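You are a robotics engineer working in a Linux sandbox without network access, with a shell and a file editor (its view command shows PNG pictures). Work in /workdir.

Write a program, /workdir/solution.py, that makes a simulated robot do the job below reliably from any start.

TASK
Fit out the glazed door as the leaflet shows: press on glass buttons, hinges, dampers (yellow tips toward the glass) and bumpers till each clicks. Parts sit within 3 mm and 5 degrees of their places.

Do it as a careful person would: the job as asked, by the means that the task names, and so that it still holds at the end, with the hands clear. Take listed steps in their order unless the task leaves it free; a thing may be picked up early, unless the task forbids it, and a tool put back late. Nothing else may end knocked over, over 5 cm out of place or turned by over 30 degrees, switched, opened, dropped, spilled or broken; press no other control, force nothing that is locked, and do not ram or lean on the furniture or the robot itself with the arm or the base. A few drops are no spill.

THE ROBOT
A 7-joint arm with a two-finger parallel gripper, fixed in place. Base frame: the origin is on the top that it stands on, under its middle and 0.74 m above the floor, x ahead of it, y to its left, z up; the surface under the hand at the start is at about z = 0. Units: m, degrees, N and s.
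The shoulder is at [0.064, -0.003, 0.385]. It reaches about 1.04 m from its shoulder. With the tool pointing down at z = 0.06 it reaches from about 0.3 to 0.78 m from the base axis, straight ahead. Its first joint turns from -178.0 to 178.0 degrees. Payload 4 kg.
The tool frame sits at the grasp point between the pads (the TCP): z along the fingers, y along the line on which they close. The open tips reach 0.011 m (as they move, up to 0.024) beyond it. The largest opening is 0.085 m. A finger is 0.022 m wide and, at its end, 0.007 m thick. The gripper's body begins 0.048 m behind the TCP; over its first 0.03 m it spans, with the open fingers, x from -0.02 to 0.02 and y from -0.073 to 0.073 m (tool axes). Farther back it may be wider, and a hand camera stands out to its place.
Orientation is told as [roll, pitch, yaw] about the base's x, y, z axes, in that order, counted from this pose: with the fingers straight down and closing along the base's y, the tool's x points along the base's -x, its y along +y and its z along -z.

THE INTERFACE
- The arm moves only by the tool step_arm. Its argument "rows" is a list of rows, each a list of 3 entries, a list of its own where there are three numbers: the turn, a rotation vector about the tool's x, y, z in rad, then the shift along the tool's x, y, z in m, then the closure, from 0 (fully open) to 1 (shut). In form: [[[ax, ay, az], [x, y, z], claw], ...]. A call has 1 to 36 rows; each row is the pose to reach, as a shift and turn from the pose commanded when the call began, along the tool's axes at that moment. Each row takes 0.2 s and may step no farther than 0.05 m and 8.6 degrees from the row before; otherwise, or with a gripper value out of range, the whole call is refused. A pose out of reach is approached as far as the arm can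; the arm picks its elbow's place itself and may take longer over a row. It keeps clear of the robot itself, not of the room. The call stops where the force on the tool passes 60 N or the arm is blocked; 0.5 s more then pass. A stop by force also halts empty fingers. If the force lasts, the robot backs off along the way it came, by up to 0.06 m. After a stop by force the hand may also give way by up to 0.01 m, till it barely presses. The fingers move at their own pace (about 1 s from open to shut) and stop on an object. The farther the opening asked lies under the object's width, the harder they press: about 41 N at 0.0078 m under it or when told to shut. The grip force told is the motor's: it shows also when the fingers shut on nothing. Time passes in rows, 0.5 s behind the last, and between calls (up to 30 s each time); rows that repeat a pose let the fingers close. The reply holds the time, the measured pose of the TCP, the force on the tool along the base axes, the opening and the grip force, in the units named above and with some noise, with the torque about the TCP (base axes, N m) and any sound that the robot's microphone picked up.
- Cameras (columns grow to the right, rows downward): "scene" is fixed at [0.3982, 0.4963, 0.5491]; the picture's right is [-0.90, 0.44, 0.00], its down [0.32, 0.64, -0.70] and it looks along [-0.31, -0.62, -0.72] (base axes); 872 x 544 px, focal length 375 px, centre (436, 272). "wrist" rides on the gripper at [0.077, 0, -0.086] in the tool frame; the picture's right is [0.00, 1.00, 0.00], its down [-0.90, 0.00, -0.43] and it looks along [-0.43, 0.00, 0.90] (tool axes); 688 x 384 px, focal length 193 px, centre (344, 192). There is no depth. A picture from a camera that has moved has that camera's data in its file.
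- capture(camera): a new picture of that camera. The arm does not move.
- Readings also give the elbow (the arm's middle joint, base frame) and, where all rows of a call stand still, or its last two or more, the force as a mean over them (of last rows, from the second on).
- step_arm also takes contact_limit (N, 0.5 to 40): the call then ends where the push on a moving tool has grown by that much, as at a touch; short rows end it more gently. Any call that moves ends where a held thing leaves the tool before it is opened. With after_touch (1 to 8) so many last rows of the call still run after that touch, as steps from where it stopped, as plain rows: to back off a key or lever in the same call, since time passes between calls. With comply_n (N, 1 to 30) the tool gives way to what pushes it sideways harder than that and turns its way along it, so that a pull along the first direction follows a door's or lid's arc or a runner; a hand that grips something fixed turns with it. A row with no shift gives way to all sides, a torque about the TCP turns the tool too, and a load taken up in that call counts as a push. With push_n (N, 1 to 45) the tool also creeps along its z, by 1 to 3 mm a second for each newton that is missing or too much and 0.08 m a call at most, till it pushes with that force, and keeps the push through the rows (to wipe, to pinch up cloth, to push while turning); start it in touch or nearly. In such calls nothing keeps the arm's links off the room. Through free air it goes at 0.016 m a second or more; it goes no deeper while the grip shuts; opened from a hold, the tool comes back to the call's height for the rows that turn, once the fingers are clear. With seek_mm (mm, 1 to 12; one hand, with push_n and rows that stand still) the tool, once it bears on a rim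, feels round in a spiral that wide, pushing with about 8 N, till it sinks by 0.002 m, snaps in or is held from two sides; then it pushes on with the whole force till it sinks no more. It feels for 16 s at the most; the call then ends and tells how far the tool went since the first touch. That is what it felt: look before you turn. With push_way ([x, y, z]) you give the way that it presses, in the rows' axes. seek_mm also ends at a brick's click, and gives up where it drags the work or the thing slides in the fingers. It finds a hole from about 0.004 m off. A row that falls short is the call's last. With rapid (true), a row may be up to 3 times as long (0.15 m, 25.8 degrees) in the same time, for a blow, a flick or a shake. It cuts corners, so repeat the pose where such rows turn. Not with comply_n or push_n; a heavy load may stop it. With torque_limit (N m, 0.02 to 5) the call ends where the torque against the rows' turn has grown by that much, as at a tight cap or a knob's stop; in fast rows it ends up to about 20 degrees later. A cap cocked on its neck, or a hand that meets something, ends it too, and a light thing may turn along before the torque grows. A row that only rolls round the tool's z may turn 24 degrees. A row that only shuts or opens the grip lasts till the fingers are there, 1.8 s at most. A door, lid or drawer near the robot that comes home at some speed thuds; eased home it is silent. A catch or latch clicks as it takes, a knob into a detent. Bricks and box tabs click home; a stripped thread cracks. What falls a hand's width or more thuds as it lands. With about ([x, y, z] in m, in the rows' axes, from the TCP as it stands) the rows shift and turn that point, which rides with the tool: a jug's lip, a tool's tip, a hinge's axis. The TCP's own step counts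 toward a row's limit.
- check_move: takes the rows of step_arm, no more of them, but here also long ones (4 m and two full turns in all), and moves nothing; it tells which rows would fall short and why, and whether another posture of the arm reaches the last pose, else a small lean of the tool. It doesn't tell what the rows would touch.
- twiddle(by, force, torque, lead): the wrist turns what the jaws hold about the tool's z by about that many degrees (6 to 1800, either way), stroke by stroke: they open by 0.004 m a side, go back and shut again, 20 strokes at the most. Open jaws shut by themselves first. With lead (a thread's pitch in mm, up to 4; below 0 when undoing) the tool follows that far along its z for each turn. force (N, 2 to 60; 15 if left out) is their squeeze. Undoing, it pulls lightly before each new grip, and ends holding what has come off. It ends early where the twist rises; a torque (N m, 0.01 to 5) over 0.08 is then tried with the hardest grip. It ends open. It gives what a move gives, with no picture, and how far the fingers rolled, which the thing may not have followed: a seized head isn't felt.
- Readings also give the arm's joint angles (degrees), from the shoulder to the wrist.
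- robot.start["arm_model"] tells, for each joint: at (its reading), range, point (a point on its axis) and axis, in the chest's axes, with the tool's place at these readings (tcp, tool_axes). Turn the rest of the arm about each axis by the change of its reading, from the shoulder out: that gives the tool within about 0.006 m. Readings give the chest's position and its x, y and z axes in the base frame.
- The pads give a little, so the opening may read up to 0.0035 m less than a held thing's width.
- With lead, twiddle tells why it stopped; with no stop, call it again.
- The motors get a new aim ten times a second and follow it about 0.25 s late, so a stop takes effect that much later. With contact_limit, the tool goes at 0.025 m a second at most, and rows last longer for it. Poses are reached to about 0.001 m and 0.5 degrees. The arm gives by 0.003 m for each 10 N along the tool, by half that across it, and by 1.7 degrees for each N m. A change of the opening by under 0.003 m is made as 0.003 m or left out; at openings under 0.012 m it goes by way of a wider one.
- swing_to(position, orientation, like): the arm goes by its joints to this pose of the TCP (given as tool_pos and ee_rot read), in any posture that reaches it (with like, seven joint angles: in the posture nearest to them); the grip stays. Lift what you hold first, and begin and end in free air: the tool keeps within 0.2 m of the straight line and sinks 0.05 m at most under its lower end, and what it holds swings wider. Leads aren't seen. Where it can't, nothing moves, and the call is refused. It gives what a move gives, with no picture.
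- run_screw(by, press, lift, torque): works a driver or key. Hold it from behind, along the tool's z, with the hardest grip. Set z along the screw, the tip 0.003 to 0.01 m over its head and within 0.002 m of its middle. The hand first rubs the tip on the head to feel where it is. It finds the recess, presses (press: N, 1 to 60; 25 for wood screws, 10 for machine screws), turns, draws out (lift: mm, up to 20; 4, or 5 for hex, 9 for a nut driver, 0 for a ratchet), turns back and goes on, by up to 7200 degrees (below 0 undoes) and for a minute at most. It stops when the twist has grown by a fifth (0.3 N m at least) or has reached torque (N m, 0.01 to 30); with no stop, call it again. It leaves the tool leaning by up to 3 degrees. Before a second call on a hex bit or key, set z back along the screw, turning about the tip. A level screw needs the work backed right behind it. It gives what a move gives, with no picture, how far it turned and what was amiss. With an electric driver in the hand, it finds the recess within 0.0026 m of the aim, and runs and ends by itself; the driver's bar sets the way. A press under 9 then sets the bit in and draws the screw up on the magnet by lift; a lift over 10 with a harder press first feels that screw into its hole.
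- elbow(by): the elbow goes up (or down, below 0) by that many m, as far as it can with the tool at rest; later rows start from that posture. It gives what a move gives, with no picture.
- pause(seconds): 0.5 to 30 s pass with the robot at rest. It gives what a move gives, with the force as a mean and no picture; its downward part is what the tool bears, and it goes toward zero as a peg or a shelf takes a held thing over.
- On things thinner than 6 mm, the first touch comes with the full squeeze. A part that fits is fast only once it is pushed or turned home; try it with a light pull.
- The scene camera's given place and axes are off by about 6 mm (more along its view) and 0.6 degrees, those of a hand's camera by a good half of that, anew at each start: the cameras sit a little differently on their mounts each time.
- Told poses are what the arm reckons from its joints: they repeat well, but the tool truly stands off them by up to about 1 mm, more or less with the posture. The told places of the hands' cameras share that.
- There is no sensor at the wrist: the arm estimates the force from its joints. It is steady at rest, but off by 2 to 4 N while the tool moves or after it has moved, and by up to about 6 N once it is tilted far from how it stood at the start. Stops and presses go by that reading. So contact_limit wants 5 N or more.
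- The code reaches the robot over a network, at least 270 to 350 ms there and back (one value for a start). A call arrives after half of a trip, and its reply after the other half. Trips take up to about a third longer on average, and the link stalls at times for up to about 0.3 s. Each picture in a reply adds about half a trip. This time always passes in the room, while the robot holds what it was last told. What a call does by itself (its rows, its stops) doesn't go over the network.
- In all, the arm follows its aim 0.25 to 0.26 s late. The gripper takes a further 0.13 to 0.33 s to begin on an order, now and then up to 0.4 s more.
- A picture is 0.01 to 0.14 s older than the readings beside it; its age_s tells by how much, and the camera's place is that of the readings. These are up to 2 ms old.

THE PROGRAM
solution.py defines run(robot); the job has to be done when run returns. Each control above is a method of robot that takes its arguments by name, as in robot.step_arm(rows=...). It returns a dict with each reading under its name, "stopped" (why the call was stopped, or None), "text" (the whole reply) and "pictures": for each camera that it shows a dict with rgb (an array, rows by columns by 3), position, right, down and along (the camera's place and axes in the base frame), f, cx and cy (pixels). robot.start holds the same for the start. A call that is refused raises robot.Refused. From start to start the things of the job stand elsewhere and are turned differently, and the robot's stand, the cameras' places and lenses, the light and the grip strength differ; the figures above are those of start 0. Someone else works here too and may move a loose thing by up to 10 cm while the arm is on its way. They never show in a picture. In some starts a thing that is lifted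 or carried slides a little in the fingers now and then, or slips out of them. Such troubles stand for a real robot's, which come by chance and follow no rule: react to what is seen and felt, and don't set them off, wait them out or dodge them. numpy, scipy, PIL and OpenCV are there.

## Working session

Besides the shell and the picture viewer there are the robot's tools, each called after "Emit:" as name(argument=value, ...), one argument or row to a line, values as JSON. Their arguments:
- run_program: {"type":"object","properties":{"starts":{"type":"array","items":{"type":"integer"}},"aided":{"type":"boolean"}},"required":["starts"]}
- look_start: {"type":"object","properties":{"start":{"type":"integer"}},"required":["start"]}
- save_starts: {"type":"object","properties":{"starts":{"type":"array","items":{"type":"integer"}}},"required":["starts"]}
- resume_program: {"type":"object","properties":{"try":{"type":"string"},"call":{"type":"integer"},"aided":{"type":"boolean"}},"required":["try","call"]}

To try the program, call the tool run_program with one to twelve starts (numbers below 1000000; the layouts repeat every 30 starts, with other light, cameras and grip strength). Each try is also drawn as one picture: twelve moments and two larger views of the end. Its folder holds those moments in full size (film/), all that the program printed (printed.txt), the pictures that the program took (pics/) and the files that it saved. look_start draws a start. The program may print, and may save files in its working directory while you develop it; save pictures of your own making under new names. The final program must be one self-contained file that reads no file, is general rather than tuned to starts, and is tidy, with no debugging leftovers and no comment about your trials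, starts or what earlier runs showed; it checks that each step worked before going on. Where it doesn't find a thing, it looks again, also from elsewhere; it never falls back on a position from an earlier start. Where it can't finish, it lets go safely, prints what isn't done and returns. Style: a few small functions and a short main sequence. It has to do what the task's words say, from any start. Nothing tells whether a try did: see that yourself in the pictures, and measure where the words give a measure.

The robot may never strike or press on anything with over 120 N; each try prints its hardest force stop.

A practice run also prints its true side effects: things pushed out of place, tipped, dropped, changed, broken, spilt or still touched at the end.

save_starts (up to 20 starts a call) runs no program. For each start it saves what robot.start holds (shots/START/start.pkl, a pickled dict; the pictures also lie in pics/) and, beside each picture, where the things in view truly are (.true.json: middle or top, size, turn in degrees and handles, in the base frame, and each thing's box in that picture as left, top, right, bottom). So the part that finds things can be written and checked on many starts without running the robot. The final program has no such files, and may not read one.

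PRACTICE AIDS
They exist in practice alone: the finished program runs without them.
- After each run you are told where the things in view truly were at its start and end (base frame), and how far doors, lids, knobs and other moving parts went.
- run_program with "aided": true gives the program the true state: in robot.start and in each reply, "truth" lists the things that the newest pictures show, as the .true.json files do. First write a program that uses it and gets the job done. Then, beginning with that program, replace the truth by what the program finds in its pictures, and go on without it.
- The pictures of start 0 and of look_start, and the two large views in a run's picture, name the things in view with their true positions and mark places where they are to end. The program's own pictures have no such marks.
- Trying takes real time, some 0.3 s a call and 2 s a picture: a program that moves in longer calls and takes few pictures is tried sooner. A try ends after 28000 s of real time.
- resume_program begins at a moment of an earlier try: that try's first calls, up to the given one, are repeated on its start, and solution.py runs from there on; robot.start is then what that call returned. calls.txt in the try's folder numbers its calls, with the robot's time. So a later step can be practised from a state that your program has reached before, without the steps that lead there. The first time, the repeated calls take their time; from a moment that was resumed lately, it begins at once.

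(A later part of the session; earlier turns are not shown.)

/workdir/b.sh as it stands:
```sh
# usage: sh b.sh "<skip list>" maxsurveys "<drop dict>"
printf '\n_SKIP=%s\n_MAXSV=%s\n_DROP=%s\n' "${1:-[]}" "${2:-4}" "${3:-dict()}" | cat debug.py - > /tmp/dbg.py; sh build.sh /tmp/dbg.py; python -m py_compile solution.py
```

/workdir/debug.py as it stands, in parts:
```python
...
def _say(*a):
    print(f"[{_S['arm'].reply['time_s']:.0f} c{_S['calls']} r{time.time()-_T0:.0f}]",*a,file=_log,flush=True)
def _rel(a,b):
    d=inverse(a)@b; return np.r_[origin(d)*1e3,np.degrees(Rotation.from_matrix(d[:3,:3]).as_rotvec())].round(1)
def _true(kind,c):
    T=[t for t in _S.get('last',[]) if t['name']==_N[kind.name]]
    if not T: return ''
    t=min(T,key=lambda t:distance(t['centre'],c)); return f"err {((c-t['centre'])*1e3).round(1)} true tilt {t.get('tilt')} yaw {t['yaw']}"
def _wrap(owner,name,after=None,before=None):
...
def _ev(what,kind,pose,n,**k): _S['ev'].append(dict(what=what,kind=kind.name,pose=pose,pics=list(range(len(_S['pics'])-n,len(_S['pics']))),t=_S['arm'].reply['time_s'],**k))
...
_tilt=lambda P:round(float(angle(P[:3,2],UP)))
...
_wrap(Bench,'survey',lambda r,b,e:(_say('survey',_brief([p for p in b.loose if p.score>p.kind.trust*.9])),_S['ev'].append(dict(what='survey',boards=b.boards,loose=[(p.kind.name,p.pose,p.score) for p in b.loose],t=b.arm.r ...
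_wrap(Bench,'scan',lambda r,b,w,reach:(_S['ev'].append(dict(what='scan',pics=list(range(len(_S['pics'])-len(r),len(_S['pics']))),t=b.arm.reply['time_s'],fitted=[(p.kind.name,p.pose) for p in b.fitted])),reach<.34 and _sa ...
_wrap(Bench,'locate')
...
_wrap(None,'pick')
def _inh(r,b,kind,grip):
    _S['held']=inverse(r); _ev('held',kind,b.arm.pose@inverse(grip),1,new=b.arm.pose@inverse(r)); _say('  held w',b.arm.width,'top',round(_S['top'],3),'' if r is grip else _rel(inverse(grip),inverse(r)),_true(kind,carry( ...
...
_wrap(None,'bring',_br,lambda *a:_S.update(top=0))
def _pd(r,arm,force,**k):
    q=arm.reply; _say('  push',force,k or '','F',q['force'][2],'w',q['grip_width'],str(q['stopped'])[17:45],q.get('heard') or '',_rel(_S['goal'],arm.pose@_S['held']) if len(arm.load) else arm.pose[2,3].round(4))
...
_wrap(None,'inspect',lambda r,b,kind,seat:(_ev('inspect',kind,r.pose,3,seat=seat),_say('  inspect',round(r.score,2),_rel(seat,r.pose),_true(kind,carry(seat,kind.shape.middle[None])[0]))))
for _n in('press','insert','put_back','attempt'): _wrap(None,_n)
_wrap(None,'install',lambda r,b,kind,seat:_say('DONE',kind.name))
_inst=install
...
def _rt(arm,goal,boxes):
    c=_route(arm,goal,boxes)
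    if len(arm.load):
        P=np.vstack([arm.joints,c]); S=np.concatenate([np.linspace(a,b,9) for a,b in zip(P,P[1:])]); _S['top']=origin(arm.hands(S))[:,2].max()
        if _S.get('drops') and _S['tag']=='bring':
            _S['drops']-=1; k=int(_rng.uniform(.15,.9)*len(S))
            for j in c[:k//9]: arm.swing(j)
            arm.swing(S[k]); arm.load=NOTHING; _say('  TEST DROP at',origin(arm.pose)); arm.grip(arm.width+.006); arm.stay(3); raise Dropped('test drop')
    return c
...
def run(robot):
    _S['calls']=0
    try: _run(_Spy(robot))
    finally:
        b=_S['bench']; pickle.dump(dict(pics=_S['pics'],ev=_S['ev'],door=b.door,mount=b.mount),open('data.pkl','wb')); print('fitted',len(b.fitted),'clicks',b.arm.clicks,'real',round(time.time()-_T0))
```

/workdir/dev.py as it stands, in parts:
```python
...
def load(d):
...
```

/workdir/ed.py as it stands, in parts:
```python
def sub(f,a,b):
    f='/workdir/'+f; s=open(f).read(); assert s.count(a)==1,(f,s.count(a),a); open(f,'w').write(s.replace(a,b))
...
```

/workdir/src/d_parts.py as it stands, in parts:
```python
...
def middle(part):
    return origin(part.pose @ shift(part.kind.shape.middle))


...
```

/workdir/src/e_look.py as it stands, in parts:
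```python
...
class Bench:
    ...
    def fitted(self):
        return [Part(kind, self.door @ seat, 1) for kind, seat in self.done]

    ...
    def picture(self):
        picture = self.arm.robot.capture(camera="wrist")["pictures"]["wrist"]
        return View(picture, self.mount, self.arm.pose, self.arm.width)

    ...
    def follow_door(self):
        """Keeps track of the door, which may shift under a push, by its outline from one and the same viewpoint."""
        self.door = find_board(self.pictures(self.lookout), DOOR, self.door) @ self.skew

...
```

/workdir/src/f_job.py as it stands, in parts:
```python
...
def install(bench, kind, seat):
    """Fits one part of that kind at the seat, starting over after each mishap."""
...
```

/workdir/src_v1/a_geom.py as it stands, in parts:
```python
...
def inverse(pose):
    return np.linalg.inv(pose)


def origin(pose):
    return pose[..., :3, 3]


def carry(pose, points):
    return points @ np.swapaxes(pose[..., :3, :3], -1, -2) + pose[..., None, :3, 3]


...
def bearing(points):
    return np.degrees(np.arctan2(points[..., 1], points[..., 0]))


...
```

```bash
cd /workdir && cat src/f_job.py
```

```text
# ---------------------------------------------------------------- planning a move

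Target = namedtuple("Target", "goals floor depth slack")
Plan = namedtuple("Plan", "cost pinch grip pick target")
NO_PLAN = Plan(np.inf, None, None, None, None)
PLAY = 0.011


def lean_of(hands):
    return angle(hands[..., :3, 2], -UP)


def lean_costs(hands):
    return np.where(lean_of(hands) < 78, (lean_of(hands) / 45) ** 2, np.inf)


def raised(poses, height):
    return shift(0, 0, height) @ poses


def backed(poses, length=0.045):
    return poses @ shift(0, 0, -length)


def twins(kind, pose):
    """The poses in which the part looks the same as in this one."""
    if not kind.round:
        return pose[None]
    level = np.degrees(np.arctan2(-pose[2, 0], pose[2, 1])) if abs(pose[2, 2]) < 0.999 else 0
    return pose @ turn("z", level + np.arange(0, 360, 15))


def slants(part, pinch):
    """Poses from which closing fingers bring the part into line, and what each costs."""
    if part.kind.round:
        return twins(part.kind, part.pose), 0
    roll, pivot = np.array([0, -10, 10, -20, 20]), shift(pinch.patch.mean(0) - origin(pinch.axes)) @ pinch.axes
    return part.pose @ pivot @ turn("y", roll) @ inverse(pivot), (roll / 12) ** 2


def hand_turns(kind, pinch):
    """The hand's orientations in a part's frame that close across the pinch."""
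    lean, flip = grid(np.arange(-180, 180, 5), [90] if kind.round else [90, 270])
    return shift(-origin(pinch.axes)) @ pinch.axes @ turn("x", lean) @ turn("z", flip) @ DOWN


def fingertips(pinch):
    """The corners of the fingertips, from shut on the pinch to slightly open."""
    return np.stack(grid((-0.011, 0.011), np.outer((-1, 1), pinch.width / 2 + np.array([0, PLAY / 2 + 0.0075])), 0), -1)


def lifts(pinch, grips, target):
    """How high above each goal the part is when the fingers of each grip meet the floor."""
    lowest = (carry(grips, fingertips(pinch)) @ target.goals[:, 2, :3].T).min(-2) + target.goals[:, 2, 3]
    return np.maximum(target.floor + MM - lowest, 0)


def place_pads(pinch, turned, starts, target, boxes):
    """For a hand so turned in the part's frame: the best grip, its cost, and which of the starts it suits."""
    across, deep = grid(np.arange(-10.5, 11, 0.75) * MM, np.arange(-1, 13, 0.5) * MM)
    grips = shift(pinch.patch.mean(0)) @ turned @ shift(across, 0, deep)
    x, _, z = np.moveaxis(carry(inverse(grips), pinch.patch), -1, 0) / MM
    cover, lift = (ramp(np.abs(x), 11.5, 9) * ramp(z, 0.5, -1.5)).mean(1), lifts(pinch, grips, target).min(1)
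    free = clearance(carry(starts, carry(grips, fingertips(pinch))[:, None]), 0.0011, boxes) > 0
    costs = 5 * (1 - cover) ** 2 + 20 * np.abs(across) + 15 * np.abs(deep - 0.006) + 4e4 * lift ** 2
    costs[(cover < 0.3) | (lift > target.slack) | ~free.any(1)] = np.inf
    k = np.argmin(costs - 0.3 * free.mean(1))
    return grips[k], costs[k], free[k]


def way_down(bench, pinch, grip, target):
    """The best way to lower a part so gripped to one of the goals: from afar, just above, down, and away again.
    Where the fingers would meet the floor first, the part may be let go higher by up to the slack."""
    hands, lift = target.goals @ grip, lifts(pinch, grip, target)
    low, high = raised(hands, lift), raised(hands, np.maximum(target.depth, lift) + 0.005)
    return bench.arm.choose(np.stack([backed(high), high, low, backed(low)], 1),
                            np.where(lift <= target.slack, lean_costs(hands), np.inf), pinch.width + PLAY, bench.boxes())


def way_up(arm, pinch, grasps, costs, boxes):
    """The best way to one of the grasps: from afar, down, lifted, and away again."""
    lifted = raised(grasps, 0.014)
    return arm.choose(np.stack([backed(grasps), grasps, lifted, backed(lifted)], 1), costs, pinch.width + PLAY, boxes)


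def plan_move(bench, part, pinch, target, room):
    """The best grip for taking the part to the target, with the way to pick it."""
    turned, (starts, extra) = hand_turns(part.kind, pinch), slants(part, pinch)
    pick_costs, place_costs = lean_costs(starts @ turned[:, None]) + extra, lean_costs(target.goals @ turned[:, None])
    for bad in bench.bad_grasps:
        likeness = np.abs((starts @ turned[:, None] * bad)[..., :3, :3].sum(-2)).min(-1)
        pick_costs[likeness > np.cos(np.radians(12))] = np.inf
    bounds, best = pick_costs.min(1) + place_costs.min(1), NO_PLAN
    near = [each for each in bench.boxes(room) if clearance(middle(part)[None], 0.06, [each]) < 0]
    for k in np.argsort(bounds):
        if bounds[k] + 1 >= best.cost:
            break
        upright = np.isfinite(pick_costs[k])
        grip, cost, free = place_pads(pinch, turned[k], starts[upright], target, near)
        if cost + bounds[k] + 0.5 < best.cost:
            cost += way_down(bench, pinch, grip, target).cost
            if cost + pick_costs[k].min() < best.cost:
                way = way_up(bench.arm, pinch, starts[upright][free] @ grip, pick_costs[k][upright][free], bench.boxes(room))
                best = min(best, Plan(cost + way.cost, pinch, grip, way, target), key=lambda plan: plan.cost)
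    return best


def table_targets(bench, part, pinch, tilts):
    """Targets on open spots of the table, with the part tilted about the pinch by each of the angles."""
    shape, spots = part.kind.shape, origin(bench.on_table(*grid(np.arange(-0.56, 0.57, 0.04), np.arange(-0.3, 0.1, 0.04))))
    room = clearance(spots[:, None] + 0.01 * UP, 0, bench.boxes()[1:] + STAND)
    merit = np.minimum(room, 0.11) - 0.3 * np.abs(distance(spots, 0) - 0.53) - 0.05 * distance(spots, middle(part))
    spots = spots[np.argsort(-merit)[[0, 3, 8]]]
    places = (shift(spots)[:, None] @ turn("z", bearing(spots)[:, None] + np.arange(0, 360, 30))).reshape(-1, 4, 4)
    for tilt in tilts:
        goals = places @ turn("x", tilt) @ inverse(pinch.axes) @ shift(origin(pinch.axes) - shape.middle)
        goals[:, 2, 3] += spots[0, 2] - carry(goals, shape.corners)[..., 2].min(1)
        yield Target(goals, spots[0, 2], 0.012, 0.007)


def plans(bench, part, seat):
    """Plans for the part, the safest first: straight to the seat, or to the open table, so near to upright that
    it can be taken anew there."""
    for rooms in ((0.005, 0.0025), (0,)):
        yield from (plan_move(bench, part, part.kind.pinches[0], seat, room) for room in rooms)
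        for tilts, pinch in product(((0, 20, -20), (40, -40, -60, 60, -75, 90)), part.kind.pinches):
            yield from (plan_move(bench, part, pinch, target, rooms[-1]) for target in table_targets(bench, part, pinch, tilts))


# ---------------------------------------------------------------- handling

def still_there(view, part):
    offsets = np.stack(grid(*[np.arange(-2, 3) * MM] * 2, [0]), -1)
    return evidence([view], part.kind.shape, part.pose, offsets, 1.2).max() > 0.55 * part.score


def pick(bench, part, plan):
    """Takes the part, if it is still there, and lifts it."""
    arm, kind, width, (near, grasp, lifted, away) = bench.arm, part.kind, plan.pinch.width, plan.pick.poses
    arm.grip(width + PLAY)
    arm.travel(plan.pick, bench.boxes() + kind.shape.boxes(part.pose))
    arm.move(near, rest=2)
    if not still_there(bench.picture(), part):
        raise Trouble(f"the {kind.name} is no longer where it was")
    if arm.move(grasp, contact_limit=9):
        arm.settle(grasp)
        arm.grip(0)
    if not width - 0.0035 < arm.width < width + 0.002:
        let_go(arm, near, width)
        bench.bad_grasps.append(grasp)
        raise Trouble(f"the fingers did not get hold of the {kind.name}")
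    arm.load = carry(inverse(plan.grip), kind.shape.corners[::3])
    arm.move(lifted, pace=0.007)
    arm.move(away, pace=0.015)


def let_go(arm, away, width):
    """Opens the fingers a little and draws the hand back."""
    arm.load = NOTHING
    arm.grip(width + PLAY)
    arm.move(away, pace=0.015)


def lower(arm, high, low):
    """Goes to the high pose, then gently down to the low one or till something is touched."""
    arm.move(high)
    arm.settle(high)
    arm.move(low, pace=0.002, contact_limit=6)


def push_down(arm, force, **options):
    arm.stay(5, push_n=force, push_way=(-arm.pose[2, :3]).tolist(), **options)


def push_home(arm, forces):
    """Pushes down ever harder; tells whether it clicked."""
    clicks = arm.clicks
    for force in forces:
        if arm.clicks == clicks:
            push_down(arm, force)
    return arm.clicks > clicks


def insert(arm, kind, seat, way, grip):
    """Lowers the held part into its seat, feeling for it where it bears on the rim, pushes it and lets it go.
    Tells whether it clicked."""
    def on_rim():
        return (arm.pose @ inverse(grip))[2, 3] - seat[2, 3] > kind.depth - 0.0025 and arm.clicks == clicks

    clicks, (far, high, low, _) = arm.clicks, way.poses
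    for count, glide in enumerate(kind.glides):
        lower(arm, *shift(seat[:3, 1] * glide) @ np.array([high, low]))
        for options in ({}, {"seek_mm": 5 if count else 2.5}):
            if on_rim():
                push_down(arm, 14, **options)
        if arm.clicks > clicks or not on_rim() and (push_home(arm, (22, 32)) or kind is not DAMPER):
            let_go(arm, raised(backed(arm.pose), 0.003), arm.width)
            return arm.clicks > clicks
        arm.move(raised(arm.pose, kind.depth + 0.005))
    arm.move(far)
    raise Trouble(f"the {kind.name} did not go in")


def inspect(bench, kind, seat):
    """The part that is at or near the seat."""
    views, shape = bench.look(origin(seat @ shift(kind.shape.middle)), CLOSE_SPOTS), kind.shape.seated()
    offsets = np.stack(grid(*[np.arange(-4, 5) * 2 * MM] * 2, np.arange(0, 5) * 2 * MM), -1)
    pose = refine(views, shape, starting_poses(views, shape, [seat], offsets, 2, 1)[0], (0.01, 0.01, 0.01, 0.1, 0.1, 0.1))
    return Part(kind, pose, match(views, shape, pose))


def press(bench, kind, seat):
    """Presses a part that sits loose in its seat with the fingertips; tells whether it clicked."""
    arm, part, (opening, point) = bench.arm, inspect(bench, kind, seat), kind.press
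    if part.score < 0.6 * kind.trust or distance(origin(part.pose)[:2], origin(seat)[:2]) > 0.0035:
        return False
    hands = combine(twins(kind, part.pose) @ shift(np.array(point) * MM), hand_turns(kind, kind.pinches[0]))
    hands = hands[lean_of(hands) < 65]
    above = raised(hands @ shift(0.011 * np.clip(hands[:, 2, 0] / 0.15, -1, 1), 0, 0), 0.005)
    way = arm.choose(np.stack([backed(above), above], 1), 2 * lean_costs(hands), opening, bench.boxes())
    arm.travel(way, bench.boxes() + kind.shape.boxes(part.pose))
    arm.grip(opening)
    clicks = arm.clicks
    lower(arm, way.poses[1], raised(way.poses[1], -0.005))
    clicked = arm.clicks > clicks or push_home(arm, (22, 32, 42))
    arm.move(way.poses[1])
    arm.move(way.poses[0])
    return clicked


def put_back(bench, plan):
    """Lays the held part down where it was taken from or, failing that, right below."""
    arm = bench.arm
    try:
        arm.travel(plan.pick._replace(poses=plan.pick.poses[::-1]), bench.boxes())
        lower(arm, plan.pick.poses[2], plan.pick.poses[1])
    except Dropped:
        raise
    except Trouble:
        arm.move(raised(arm.pose, -arm.pose[2, 3]), pace=0.005, contact_limit=6)
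    let_go(arm, raised(backed(arm.pose), 0.003), arm.width)


# ---------------------------------------------------------------- the job

def deliver(bench, kind, plan, seat):
    """Carries the held part to the plan's target. Returns None when it has clicked at the seat, else its new pose."""
    arm, way = bench.arm, way_down(bench, plan.pinch, plan.grip, plan.target)
    arm.travel(way, bench.boxes())
    if plan.target.floor < bench.door[2, 3]:
        lower(arm, *way.poses[1:3])
        let_go(arm, way.poses[3], arm.width)
        return way.poses[2] @ inverse(plan.grip)
    if insert(arm, kind, bench.door @ seat, way, plan.grip):
        return None
    bench.follow_door()
    return None if press(bench, kind, bench.door @ seat) else bench.door @ seat


def attempt(bench, part, seat):
    """Takes the part to its seat, or to a better place for that; tells whether it has clicked at the seat."""
    arm, kind, pose = bench.arm, part.kind, part.pose
    target = Target(twins(kind, bench.door @ seat), bench.door[2, 3], kind.depth, kind.slack)
    plan = next((plan for plan in plans(bench, part, target) if plan is not NO_PLAN), None)
    if plan is None:
        bench.loose.append(part)
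        bench.bad_grasps.clear()
        raise Trouble(f"the {kind.name} cannot be gripped where it lies")
    try:
        try:
            pick(bench, part, plan)
            bench.bad_grasps.clear()
            pose = deliver(bench, kind, plan, seat)
        finally:
            if len(arm.load):
                put_back(bench, plan)
    except Dropped:
        arm.grip(0.02)
        pose = shift(*arm.pose[:2, 3], floor_height(origin(arm.pose), bench.floors()) + 0.01) @ shift(-kind.shape.middle)
        raise
    finally:
        if pose is not None:
            bench.loose.insert(0, Part(kind, pose, 1))
    return pose is None


def install(bench, kind, seat):
    """Fits one part of that kind at the seat, starting over after each mishap."""
    for _ in range(12):
        try:
            if attempt(bench, bench.locate(kind), seat):
                bench.done.append((kind, seat))
                return bench.follow_door()
        except Trouble as trouble:
            print(f"Trying again with a {kind.name}: {trouble}.")
    raise Trouble(f"a {kind.name} could not be fitted")


def run(robot):
    bench = Bench(Arm(robot))
    try:
        bench.find_door()
        bench.survey(False)
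        for kind, seat in SEATS:
            install(bench, kind, seat)
    except Trouble as trouble:
        print(f"Stopped: {trouble}. Not fitted: {', '.join(kind.name for kind, _ in SEATS[len(bench.done):])}.")
```

```bash
cd /workdir && cat ed.py && python - <<'E'
from ed import *
f='debug.py'
s=open(f).read()
a=s.index("def _inh("); b=s.index("def _pd(")
s=s[:a]+'''def _ins(arm,kind,seat,way,grip):
    _S['held']=inverse(grip); _S['goal']=way.poses[2]@inverse(grip); _S['goal'][2,3]=seat[2,3]
    _S['bench'].picture(); _ev('held',kind,arm.pose@inverse(grip),1,new=arm.pose@inverse(grip)); _say('  held w',arm.width,'top',round(_S['top'],3),_true(kind,carry(arm.pose@inverse(grip),kind.shape.middle[None])[0]),'my tilt',_tilt(arm.pose@inverse(grip)))
def _dl(b,kind,plan,seat): _S.update(top=0,held=inverse(plan.grip),goal=plan.target.goals[0])
_wrap(None,'deliver',None,_dl)
_wrap(None,'insert',lambda r,*a:_say('  insert',r),_ins)
def _fd0(b): _S['door0']=b.door
def _fd(r,b):
    T=[t for t in _S.get('last',[]) if 'door' in t['name'] and 'bumper' not in t['name']]
    _say('  door moved',_rel(_S['door0'],b.door)[[0,1,5]],[(t['name'],((origin(b.door)-t['centre'])*1e3).round(1)[:2].tolist(),round((bearing(b.door[:3,0])-t['yaw']+45)%90-45,2)) for t in T][:1])
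_wrap(Bench,'follow_door',_fd,_fd0)
_lg=let_go
def let_go(arm,away,width):
    if _S['tag']=='pick': _say('  pick failed w',arm.width,'want',width,str(arm.reply['stopped'])[:60],origin(arm.pose))
    _lg(arm,away,width)
'''+s[b:]
s=s.replace("for _n in('press','insert','put_back','attempt'): _wrap(None,_n)","for _n in('put_back','attempt'): _wrap(None,_n)\n_wrap(None,'press',lambda r,*a:_say('  press',r))")
s=s.replace("_S['tag']=='bring'","_S['tag']=='deliver'").replace("for p in b.fitted]","for p in b.fitted()]").replace("len(b.fitted)","len(b.done)")
s=s.replace("_wrap(None,'install',lambda r,b,kind,seat:_say('DONE',kind.name))","_wrap(None,'install',lambda r,b,kind,seat:_say('DONE',kind.name))")
open(f,'w').write(s)
sub('src/f_job.py','''                bench.done.append((kind, seat))
                return bench.follow_door()
''','''                return bench.done.append((kind, seat))
''')
sub('src/f_job.py','''            install(bench, kind, seat)
    except''','''            install(bench, kind, seat)
            bench.follow_door()
    except''')
E
ls shots | head -40; ls shots/0 shots/0/pics; python -c "
import json;d=json.load(open('/workdir/shots/0/pics/'+[f for f in __import__('os').listdir('/workdir/shots/0/pics') if 'scene' in f and 'true' in f][0]));print(json.dumps(d)[:3000])"; sh b.sh "[]" 2
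```

```text
def sub(f,a,b):
    f='/workdir/'+f; s=open(f).read(); assert s.count(a)==1,(f,s.count(a),a); open(f,'w').write(s.replace(a,b))
def between(f,a,b,new):
    f='/workdir/'+f; s=open(f).read(); i=s.index(a); j=s.index(b,i) if b else len(s); open(f,'w').write(s[:i]+new+s[j:])
0
1
10
11
12
13
14
15
16
17
18
19
2
20
21
22
23
24
25
26
27
28
29
3
4
5
6
7
8
9
shots/0:
pics
start.pkl

shots/0/pics:
000_scene.json
000_scene.png
000_scene.true.json
000_wrist.json
000_wrist.png
000_wrist.true.json
{"time_s": 0.0, "things": [{"name": "glass button", "centre": [0.722, -0.228, 0.01], "size": [0.026, 0.026, 0.02], "yaw": 151.0, "tilt": 0, "foot_top_z": [0.0, 0.02], "box": [111, 264, 128, 276]}, {"name": "glass button", "centre": [0.725, -0.152, 0.01], "size": [0.026, 0.026, 0.02], "yaw": -65.0, "tilt": 0, "foot_top_z": [0.0, 0.02], "box": [104, 291, 123, 304]}, {"name": "glass button", "centre": [0.366, -0.253, 0.01], "size": [0.026, 0.026, 0.02], "yaw": -82.0, "tilt": 0, "foot_top_z": [0.0, 0.02], "box": [294, 211, 306, 221]}, {"name": "glass button", "centre": [0.58, -0.316, 0.01], "size": [0.026, 0.026, 0.02], "yaw": -107.0, "tilt": 0, "foot_top_z": [0.0, 0.02], "box": [190, 220, 204, 230]}, {"name": "cup hinge", "centre": [0.049, 0.295, 0.023], "size": [0.062, 0.101, 0.03], "yaw": -45.0, "tilt": 0, "foot_top_z": [0.008, 0.038], "box": [543, 316, 583, 376]}, {"name": "cup hinge", "centre": [0.003, 0.39, 0.011], "size": [0.062, 0.101, 0.03], "yaw": 122.0, "tilt": 13, "foot_top_z": [-0.015, 0.037], "box": [612, 350, 656, 418]}, {"name": "clip-on damper", "centre": [0.283, 0.34, 0.01], "size": [0.022, 0.05, 0.02], "yaw": -165.0, "tilt": 0, "foot_top_z": [0.0, 0.02], "box": [439, 420, 471, 457]}, {"name": "clip-on damper", "centre": [0.172, 0.251, 0.017], "size": [0.022, 0.05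, 0.02], "yaw": 45.0, "tilt": 20, "foot_top_z": [-0.001, 0.035], "box": [471, 344, 503, 364]}, {"name": "door bumper", "centre": [0.643, -0.039, 0.007], "size": [0.014, 0.014, 0.018], "yaw": 105.0, "tilt": 90, "foot_top_z": [0.0, 0.014], "box": [160, 324, 171, 334]}, {"name": "door bumper", "centre": [0.729, 0.017, 0.007], "size": [0.014, 0.014, 0.018], "yaw": 161.0, "tilt": 90, "foot_top_z": [0.0, 0.014], "box": [96, 371, 112, 381]}, {"name": "leaflet", "centre": [0.546, 0.374, 0.133], "size": [0.42, 0.193, 0.265], "yaw": -41.0, "tilt": 0, "foot_top_z": [0.0, 0.265], "box": [0, 437, 461, 544]}, {"name": "hinge board", "centre": [0.106, 0.297, 0.012], "size": [0.15, 0.22, 0.024], "yaw": -45.0, "tilt": 0, "foot_top_z": [0.0, 0.024], "box": [475, 306, 588, 447]}, {"name": "glazed door", "centre": [0.396, 0.113, 0.025], "size": [0.38, 0.28, 0.019], "yaw": -45.0, "tilt": 0, "foot_top_z": [0.015, 0.034], "box": [168, 253, 462, 466]}]}
```

Emit:
run_program(
  starts=[0,1,5,6],
  aided=true,
)

```text
start 0: the program ran to its end; ended at 1157 s after 605 calls; force stops 0; side effects: none; picture: runs/027_start0/film.png
truly, at the start (base frame, m): glass button middle [0.722, -0.228, 0.01], turned 151.0 degrees; glass button middle [0.725, -0.152, 0.01], turned -65.0 degrees; glass button middle [0.366, -0.253, 0.01], turned -82.0 degrees; glass button middle [0.58, -0.316, 0.01], turned -107.0 degrees; cup hinge middle [0.049, 0.295, 0.023], turned -45.0 degrees; cup hinge middle [0.003, 0.39, 0.011], turned 122.0 degrees; clip-on damper middle [0.283, 0.34, 0.01], turned -165.0 degrees; clip-on damper middle [0.172, 0.251, 0.017], turned 45.0 degrees; door bumper middle [0.643, -0.039, 0.007], turned 105.0 degrees; door bumper middle [0.729, 0.017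, 0.007], turned 161.0 degrees; leaflet middle [0.546, 0.374, 0.133], turned -41.0 degrees; hinge board middle [0.106, 0.297, 0.012], turned -45.0 degrees; glazed door middle [0.396, 0.113, 0.025], turned -45.0 degrees
truly, at the end (base frame, m): glass button middle [0.526, 0.045, 0.034], turned -166.0 degrees; glass button middle [0.461, -0.018, 0.034], turned -127.0 degrees; glass button middle [0.266, 0.183, 0.035], turned 8.0 degrees; glass button middle [0.33, 0.246, 0.034], turned -106.0 degrees; cup hinge middle [0.37, -0.072, 0.037], turned -46.0 degrees; cup hinge middle [0.209, 0.092, 0.037], turned -46.0 degrees; clip-on damper middle [0.199, 0.083, 0.054], turned -45.0 degrees; door bumper middle [0.363, 0.319, 0.034], turned 124.0 degrees; door bumper middle [0.6, 0.076, 0.034], turned -104.0 degrees; glazed door middle [0.396, 0.114, 0.025], turned -46.0 degrees; leaflet middle [0.546, 0.374, 0.133], turned -41.0 degrees; peg block middle [0.573, -0.17, 0.009], turned -45.0 degrees; hinge board middle [0.106, 0.297, 0.012], turned -45.0 degrees
fitted 10 clicks 10 real 609

start 1: the program ran to its end; ended at 928 s after 493 calls; force stops 0; side effects: none; picture: runs/027_start1/film.png
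truly, at the start (base frame, m): glass button middle [0.2, -0.479, 0.018], turned 9.0 degrees; glass button middle [0.33, -0.543, 0.01], turned -114.0 degrees; glass button middle [0.533, -0.393, 0.01], turned 6.0 degrees; glass button middle [0.455, -0.347, 0.01], turned -37.0 degrees; cup hinge middle [0.145, 0.382, 0.011], turned -90.0 degrees; cup hinge middle [0.48, 0.254, 0.011], turned -66.0 degrees; clip-on damper middle [0.388, 0.283, 0.018], turned 165.0 degrees; clip-on damper middle [0.353, 0.14, 0.014], turned 158.0 degrees; door bumper middle [0.435, -0.492, 0.007], turned 171.0 degrees; peg block middle [0.272, -0.419, 0.009], turned -88.0 degrees; glazed door middle [0.36, -0.1, 0.025], turned -90.0 degrees; leaflet middle [0.657, -0.127, 0.133], turned -91.0 degrees
truly, at the end (base frame, m): glass button middle [0.315, 0.041, 0.034], turned 144.0 degrees; glass button middle [0.405, 0.041, 0.034], turned -125.0 degrees; glass button middle [0.405, -0.239, 0.034], turned 19.0 degrees; glass button middle [0.315, -0.239, 0.034], turned -36.0 degrees; cup hinge middle [0.212, 0.016, 0.037], turned -90.0 degrees; cup hinge middle [0.211, -0.214, 0.037], turned -90.0 degrees; clip-on damper middle [0.198, -0.214, 0.054], turned -90.0 degrees; clip-on damper middle [0.198, 0.016, 0.054], turned -90.0 degrees; door bumper middle [0.48, -0.269, 0.034], turned -112.0 degrees; door bumper middle [0.48, 0.071, 0.034], turned 102.0 degrees; glazed door middle [0.36, -0.099, 0.025], turned -90.0 degrees; leaflet middle [0.657, -0.127, 0.133], turned -91.0 degrees; peg block middle [0.272, -0.419, 0.009], turned -88.0 degrees; hinge board middle [0.285, 0.235, 0.012], turned -90.0 degrees
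fitted 10 clicks 10 real 471

start 5: the program ran to its end; ended at 1427 s after 724 calls; force stops 0; side effects: none; picture: runs/027_start5/film.png
truly, at the start (base frame, m): glass button middle [0.392, -0.104, 0.008], turned -139.0 degrees; glass button middle [0.401, -0.032, 0.01], turned 129.0 degrees; glass button middle [0.368, -0.132, 0.01], turned 52.0 degrees; glass button middle [0.316, -0.207, 0.01], turned 23.0 degrees; cup hinge middle [0.5, 0.618, 0.011], turned -37.0 degrees; cup hinge middle [0.218, 0.49, 0.023], turned -92.0 degrees; clip-on damper middle [0.233, 0.683, 0.01], turned 56.0 degrees; clip-on damper middle [0.483, 0.484, 0.01], turned 100.0 degrees; door bumper middle [0.45, -0.136, 0.007], turned -166.0 degrees; door bumper middle [0.065, -0.171, 0.007], turned -62.0 degrees; leaflet middle [0.652, 0.206, 0.133], turned -90.0 degrees; glazed door middle [0.36, 0.2, 0.025], turned -90.0 degrees; peg block middle [0.235, -0.12, 0.009], turned -93.0 degrees; tub of wood filler middle [0.645, -0.4, 0.034], turned -77.0 degrees
truly, at the end (base frame, m): glass button middle [0.314, 0.34, 0.034], turned -45.0 degrees; glass button middle [0.405, 0.061, 0.034], turned -172.0 degrees; glass button middle [0.315, 0.06, 0.034], turned 93.0 degrees; glass button middle [0.404, 0.341, 0.034], turned 25.0 degrees; cup hinge middle [0.211, 0.084, 0.037], turned -90.0 degrees; cup hinge middle [0.21, 0.315, 0.037], turned -90.0 degrees; clip-on damper middle [0.197, 0.084, 0.054], turned -89.0 degrees; clip-on damper middle [0.196, 0.315, 0.054], turned -90.0 degrees; door bumper middle [0.48, 0.031, 0.034], turned -127.0 degrees; door bumper middle [0.478, 0.371, 0.034], turned 168.0 degrees; glazed door middle [0.359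, 0.2, 0.025], turned -90.0 degrees; leaflet middle [0.652, 0.206, 0.133], turned -90.0 degrees; peg block middle [0.235, -0.12, 0.009], turned -93.0 degrees; hinge board middle [0.261, 0.527, 0.012], turned -92.0 degrees
fitted 10 clicks 10 real 753

start 6: the program ran to its end; ended at 1120 s after 577 calls; force stops 0; side effects: none; picture: runs/027_start6/film.png
truly, at the start (base frame, m): glass button middle [0.545, -0.09, 0.01], turned 124.0 degrees; glass button middle [0.68, -0.199, 0.01], turned -37.0 degrees; glass button middle [0.687, 0.025, 0.01], turned 145.0 degrees; glass button middle [0.6, -0.36, 0.01], turned -36.0 degrees; cup hinge middle [0.015, 0.394, 0.014], turned -161.0 degrees; cup hinge middle [0.202, 0.502, 0.011], turned 134.0 degrees; clip-on damper middle [0.23, 0.384, 0.01], turned -15.0 degrees; clip-on damper middle [0.193, 0.292, 0.014], turned -84.0 degrees; door bumper middle [0.36, -0.165, 0.009], turned -151.0 degrees; door bumper middle [0.353, -0.223, 0.007], turned 155.0 degrees; leaflet middle [0.608, 0.335, 0.133], turned -45.0 degrees; glazed door middle [0.396, 0.113, 0.025], turned -45.0 degrees
truly, at the end (base frame, m): glass button middle [0.267, 0.183, 0.034], turned -133.0 degrees; glass button middle [0.525, 0.043, 0.034], turned -51.0 degrees; glass button middle [0.332, 0.245, 0.034], turned -126.0 degrees; glass button middle [0.461, -0.019, 0.035], turned 10.0 degrees; cup hinge middle [0.209, 0.093, 0.037], turned -46.0 degrees; cup hinge middle [0.368, -0.073, 0.037], turned -46.0 degrees; clip-on damper middle [0.359, -0.083, 0.054], turned -46.0 degrees; clip-on damper middle [0.199, 0.084, 0.054], turned -46.0 degrees; door bumper middle [0.365, 0.319, 0.034], turned 34.0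 degrees; door bumper middle [0.6, 0.073, 0.034], turned -101.0 degrees; glazed door middle [0.396, 0.113, 0.025], turned -46.0 degrees; leaflet middle [0.608, 0.335, 0.133], turned -45.0 degrees; peg block middle [0.573, -0.17, 0.009], turned -45.0 degrees; hinge board middle [0.054, 0.293, 0.012], turned -68.0 degrees
Trying again with a glass button: the fingers did not get hold of the glass button.
fitted 10 clicks 10 real 582
```

```bash
cd /workdir && cat runs/027_start0/log.txt | cut -c1-200
```

```text
[74 c31 r29] door [0.395 0.113 0.033] -45.05 [-0.    -0.004  0.004  0.002  0.003 -0.001]
[177 c85 r83] survey [('button', 721, -227, 0.97), ('button', 725, -152, 0.96), ('button', 579, -315, 0.94), ('button', 365, -252, 0.89), ('damper', 282, 339, 0.6), ('damper', 170, 251, 0.56), ('hinge
[212 c98 r94] seen glass button [ 0.721 -0.227  0.009] tilt 0 score 0.93 err [-0.9  0.6 -1. ] true tilt 0 yaw 151.0
[212 c98 r94]   plan seat 0.5 room 0.005 leans 0 0 grip [ 0.   0.  -0.5]
[234 c111 r102]   held w 0.026 top 0.092 err [-0.2  0.2 -0.5] true tilt 2 yaw -166.0 my tilt 0
[241 c116 r105]   lowered [ 0.4 -0.2 10.6  0.  -0.2  0.1] stopped in row 5: the force on
[243 c117 r106]   push 14  F 13.6 w 0.0256  snap [ 0.3 -1.2  0.7 -0.2  0.1  0.2]
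[246 c119 r107]   insert True
[246 c119 r107] DONE glass button
[258 c124 r111]   door moved [-0.3 -0.4  0. ] [('glazed door', [-1.4, 0.3], np.float64(-0.03))]
[272 c132 r116] seen glass button [ 0.724 -0.152  0.009] tilt 0 score 0.92 err [-0.6 -0.1 -0.9] true tilt 0 yaw -65.0
[272 c132 r117]   plan seat 0.7 room 0.005 leans 0 0 grip [ 0.   0.  -0.5]
[296 c146 r125]   held w 0.026 top 0.092 err [-0.5  0.6 -0.9] true tilt 3 yaw -125.0 my tilt 0
[304 c151 r128]   lowered [ 0.2  0.6  1.8  0.   0.2 -0.2] None
[305 c152 r129]   push 22  F 22.3 w 0.026   [ 0.2  0.5  0.4 -0.  -0.1 -0.3]
[307 c153 r130]   push 32  F 34.0 w 0.026   [ 0.3  0.5  0.3 -0.  -0.2 -0.3]
[311 c155 r131]   insert False
[317 c159 r133]   door moved [-0.2  0.2 -0. ] [('glazed door', [-1.5, 0.6], np.float64(-0.07))]
[327 c166 r137]   inspect 0.82 [ 0.   0.2  1.6  1.4  0.5 -0.1] err [-1.5 -0.3 -2.1] true tilt 0 yaw -127.0
[338 c173 r140]   lowered  None
[340 c174 r141]   push 22  F 21.9 w 0.0  snap 0.0425
[343 c176 r142]   press True
[343 c176 r142] DONE glass button
[349 c180 r145]   door moved [ 0.1 -0.3 -0. ] [('glazed door', [-1.6, 0.3], np.float64(-0.09))]
[361 c187 r150] seen glass button [ 0.579 -0.315  0.009] tilt 0 score 0.94 err [-0.9  0.7 -1. ] true tilt 0 yaw -107.0
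[361 c187 r150]   plan seat 1.0 room 0.005 leans 0 0 grip [ 0.   0.  -0.5]
[382 c198 r157]   held w 0.026 top 0.092 err [-0.6  0.3 -0.2] true tilt 2 yaw -105.0 my tilt 0
[389 c203 r160]   lowered [-0.1 -0.   9.6 -0.2 -0.3 -0. ] stopped in row 6: the force on
[391 c204 r161]   push 14  F 9.9 w 0.0256  snap [0.2 0.3 0.5 0.1 0.2 0.1]
[395 c206 r162]   insert True
[395 c206 r162] DONE glass button
[400 c210 r165]   door moved [-0.4  0.1  0.1] [('glazed door', [-0.8, -0.3], np.float64(0.01))]
[412 c217 r170] seen glass button [ 0.365 -0.252  0.009] tilt 0 score 0.96 err [-1.   0.8 -1. ] true tilt 0 yaw -82.0
[412 c217 r173]   plan seat 1.8 room 0.005 leans 15 15 grip [0.  9.  2.3]
[444 c232 r185]   held w 0.0256 top 0.094 err [-0.8 -0.6 -0.7] true tilt 1 yaw 9.0 my tilt 0
[452 c237 r188]   lowered [ 0.5 -0.   9.7 -0.1 -0.1  0.3] stopped in row 5: the force on
[454 c238 r189]   push 14  F 14.1 w 0.0256   [ 0.6  0.   9.7 -0.1 -0.2  0.2]
[462 c239 r194]   push 14 {'seek_mm': 2.5} F 3.4 w 0.0256  it sank and bears again, or  [-0.6 -0.6  1.   0.3 -0.1 -0.2]
[464 c240 r195]   push 22  F 20.2 w 0.0256  snap [-0.3 -0.2  0.4  0.2 -0.2 -0.3]
[464 c241 r196]     step_arm heard pop stopped None w 0.0364
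[468 c242 r197]   insert True
[468 c242 r197] DONE glass button
[481 c248 r202]   door moved [-0.3  0.9 -0.2] [('glazed door', [-1.3, 0.5], np.float64(-0.17))]
[493 c255 r210] seen hinge [0.049 0.295 0.022] tilt 1 score 0.62 err [-0.5  0.2 -1.2] true tilt 0 yaw -45.0
[493 c255 r211]   plan seat 2.3 room 0.005 leans 14 15 grip [  0.  -36.4   3.9]
[522 c267 r223]   held w 0.016 top 0.097 err [-1.1 -0.6 -1. ] true tilt 0 yaw -45.0 my tilt 0
[530 c272 r227]   lowered [ 0.6 -0.4  9.5  0.   0.2 -0.1] stopped in row 6: the force on
[532 c273 r228]   push 14  F 6.8 w 0.016   [ 0.8 -1.9  1.7 -0.8  0.1 -0.1]
[533 c274 r229]   push 22  F 20.8 w 0.016   [ 0.7 -1.  -0.3 -0.8  0.1 -0.1]
[535 c275 r231]   push 32  F 31.1 w 0.016   [ 0.9 -0.8 -0.4 -0.6  0.1 -0.1]
[539 c277 r232]   insert False
[554 c283 r238]   door moved [-0.1  0.2 -0. ] [('glazed door', [-1.3, 0.8], np.float64(-0.17))]
[564 c290 r243]   inspect 0.58 [ 0.2 -0.3  2.3  3.3  0.3  0.1] err [-0.5  0.5 -2.1] true tilt 2 yaw -45.0
[575 c297 r246]   lowered  None
[578 c298 r247]   push 22  F 23.6 w 0.0356  snap 0.0346
[578 c299 r248]     step_arm heard None stopped stopped in row 2: the held thing left the tool; the commanded pose is now the measured one w 0.0387
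[580 c300 r249]   press True
[580 c300 r249] DONE hinge
[586 c304 r252]   door moved [ 0.1 -0.4 -0. ] [('glazed door', [-1.5, 0.4], np.float64(-0.18))]
[598 c311 r264] seen hinge [0.002 0.39  0.01 ] tilt 14 score 0.64 err [-0.8  0.  -0.9] true tilt 13 yaw 122.0
[598 c311 r265]   plan seat 3.1 room 0.005 leans 11 25 grip [ -0.  -39.2   5.9]
[629 c327 r282]   held w 0.016 top 0.097 err [2.3 1.8 6.7] true tilt 3 yaw -45.0 my tilt 0
[636 c332 r287]   lowered [ 0.3  0.1  9.6 -0.1 -0.2 -0. ] stopped in row 5: the force on
[638 c333 r289]   push 14  F 12.5 w 0.016   [ 0.4  0.1  8.9 -0.5  0.  -0.1]
[640 c334 r290]   push 22  F 20.4 w 0.016   [ 0.2  0.4  7.7 -0.5  0.  -0.3]
[642 c335 r292]   push 32  F 32.9 w 0.016   [ 0.1  0.5  7.3 -0.4  0.  -0.3]
[646 c337 r294]   insert False
[652 c341 r297]   door moved [0.2 0.  0. ] [('glazed door', [-1.3, 0.3], np.float64(-0.17))]
[666 c349 r307]   inspect 0.58 [ 0.2 -0.1  3.2  1.6 -0.9  0.1] err [ 0.3  0.2 -2.1] true tilt 1 yaw -46.0
[679 c356 r311]   lowered  None
[680 c357 r313]   push 22  F 20.7 w 0.0387   0.0369
[682 c358 r314]   push 32  F 33.2 w 0.0364  snap 0.0367
[682 c359 r315]     step_arm heard None stopped stopped in row 2: the held thing left the tool; the commanded pose is now the measured one w 0.038
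[685 c360 r316]   press True
[685 c360 r316] DONE hinge
[699 c366 r321]   door moved [-0.2 -0.2 -0. ] [('glazed door', [-1.6, 0.3], np.float64(-0.17))]
[709 c373 r331] seen damper [0.282 0.339 0.009] tilt 0 score 0.67 err [-1.  -0.6 -1.4] true tilt 0 yaw -165.0
[709 c373 r331]   plan seat 2.0 room 0.005 leans 0 0 grip [ 0. -0. -1.]
[742 c388 r349]   held w 0.0224 top 0.107 err [-0.4  0.2 -1.7] true tilt 0 yaw -45.0 my tilt 0
[750 c393 r355]   lowered [ 0.6 -0.1  0.6 -0.1 -0.2 -0.2] None
[752 c394 r357]   push 22  F 21.1 w 0.0224  snap [ 1.   2.3 -0.5  0.2 -0.1 -0.2]
[756 c396 r359]   insert True
[756 c396 r359] DONE damper
[772 c402 r365]   door moved [ 0.  -0.1 -0.1] [('glazed door', [-0.6, 0.3], np.float64(-0.26))]
[786 c412 r375] seen damper [0.17  0.252 0.016] tilt 18 score 0.7 err [-2.4  0.8 -1.4] true tilt 20 yaw 45.0
[786 c412 r376]   plan seat 3.7 room 0.005 leans 28 45 grip [ -0.  -11.8   1.6]
[812 c425 r391]   held w 0.0224 top 0.096 err [ 0.6  1.4 -3.7] true tilt 2 yaw -45.0 my tilt 0
[820 c430 r397]   lowered [ 0.8  0.2  0.2  0.  -0.  -0.2] None
[822 c431 r399]   push 22  F 23.0 w 0.0224   [ 1.  -0.2 -3.4 -1.2  0.  -0.2]
[823 c432 r400]   push 32  F 32.1 w 0.0224   [ 1.  -0.2 -3.4 -1.2  0.  -0.2]
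[828 c435 r404]   lowered [ 0.5  3.2  0.2  0.  -0.1  0.3] stopped in row 7: the force on
[830 c436 r406]   push 22  F 20.8 w 0.0224  snap [ 0.8  2.9 -2.9 -1.   0.1  0.3]
[834 c438 r409]   insert True
[834 c438 r409] DONE damper
[840 c442 r412]   door moved [ 0.1 -0.1  0. ] [('glazed door', [-0.7, 0.1], np.float64(-0.26))]
[859 c452 r423] seen bumper [0.728 0.017 0.006] tilt 90 score 0.7 err [-0.9  0.4 -1. ] true tilt 90 yaw 161.0
[859 c452 r425]   plan seat inf room 0.005
[859 c452 r426]   plan seat inf room 0.0025
[859 c452 r438]   plan table tilt 90 w 0.018000000000000002 1.2 room 0.0025 leans 10 5 grip [-4.   0.3 -0. ]
[912 c471 r462]   lowered [  0.2  30.1 -84.5 152.9   0.2   0.1] None
[928 c483 r470] seen bumper [ 0.491 -0.354  0.006] tilt 90 score 0.68 err [-0.4 -0.1 -1. ] true tilt 90 yaw 24.0
[928 c483 r471]   plan seat 5.1 room 0.005 leans 15 75 grip [-0.  -3.   8.4]
[966 c502 r493]   held w 0.0133 top 0.08 err [-0.7  1.9  1. ] true tilt 0 yaw -105.0 my tilt 0
[971 c505 r496]   lowered [-0.9 -0.5  9.6 -0.2  0.1 -0.2] stopped in row 5: the force on
[973 c506 r499]   push 14  F 14.3 w 0.0137   [-0.8 -0.8  3.4 -1.2  0.1  0.2]
[975 c507 r500]   push 22  F 21.9 w 0.0137   [-1.  -0.8  3.4 -1.7  0.2  0.3]
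[976 c508 r502]   push 32  F 31.8 w 0.0137   [-1.1 -0.9  3.3 -2.3  0.3  0.5]
[980 c510 r505]   insert False
[1006 c521 r516]   door moved [ 1.2 -0.2 -1.1] [('glazed door', [-1.0, 0.2], np.float64(-0.4))]
[1018 c528 r521]   inspect 0.88 [-0.4  0.6  1.9  0.7  0.1 -0.1] err [-0.8 -0.2 -2.1] true tilt 0 yaw -106.0
[1028 c535 r526]   lowered  None
[1030 c536 r527]   push 22  F 20.1 w 0.0  snap 0.0421
[1033 c538 r529]   press True
[1033 c538 r529] DONE bumper
[1039 c542 r533]   door moved [ 0.   0.2 -0. ] [('glazed door', [-0.8, 0.3], np.float64(-0.41))]
[1051 c549 r541] seen bumper [ 0.642 -0.039  0.006] tilt 90 score 0.66 err [-0.8  0.2 -1. ] true tilt 90 yaw 105.0
[1051 c549 r542]   plan seat 5.1 room 0.005 leans 15 75 grip [-0.  -3.   8.4]
[1082 c565 r562]   held w 0.0133 top 0.11 err [ 0.2 -0.6 -0.3] true tilt 2 yaw 122.0 my tilt 0
[1089 c570 r567]   lowered [-0.   0.7 10.2 -0.1  0.1  0. ] stopped in row 5: the force on
[1091 c571 r568]   push 14  F 13.5 w 0.014   [ 0.4  0.6  9.9 -0.5  0.1 -0.2]
[1101 c572 r578]   push 14 {'seek_mm': 2.5} F 4.2 w 0.0137  it sank and bears again, or  [-0.6 -1.8  3.1 -0.2 -0.3  1.1]
[1102 c573 r579]   push 22  F 21.9 w 0.0137   [-0.5 -1.8  3.  -1.3 -0.3  0.8]
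[1104 c574 r581]   push 32  F 32.8 w 0.0137   [-0.2 -1.6  3.2 -2.  -0.4  0.6]
[1108 c576 r584]   insert False
[1119 c583 r589]   door moved [-0.8  0.1  0.6] [('glazed door', [-1.2, -0.1], np.float64(0.19))]
[1131 c590 r595]   inspect 0.9 [ 0.2  0.   1.6 -0.8  0.5  0.1] err [-0.7  0.5 -2.1] true tilt 0 yaw 124.0
[1142 c597 r600]   lowered  None
[1144 c598 r602]   push 22  F 22.6 w 0.0  snap 0.042
[1147 c600 r604]   press True
[1147 c600 r604] DONE bumper
[1156 c605 r609]   door moved [0.  0.2 0. ] [('glazed door', [-1.1, 0.0], np.float64(0.21))]
```

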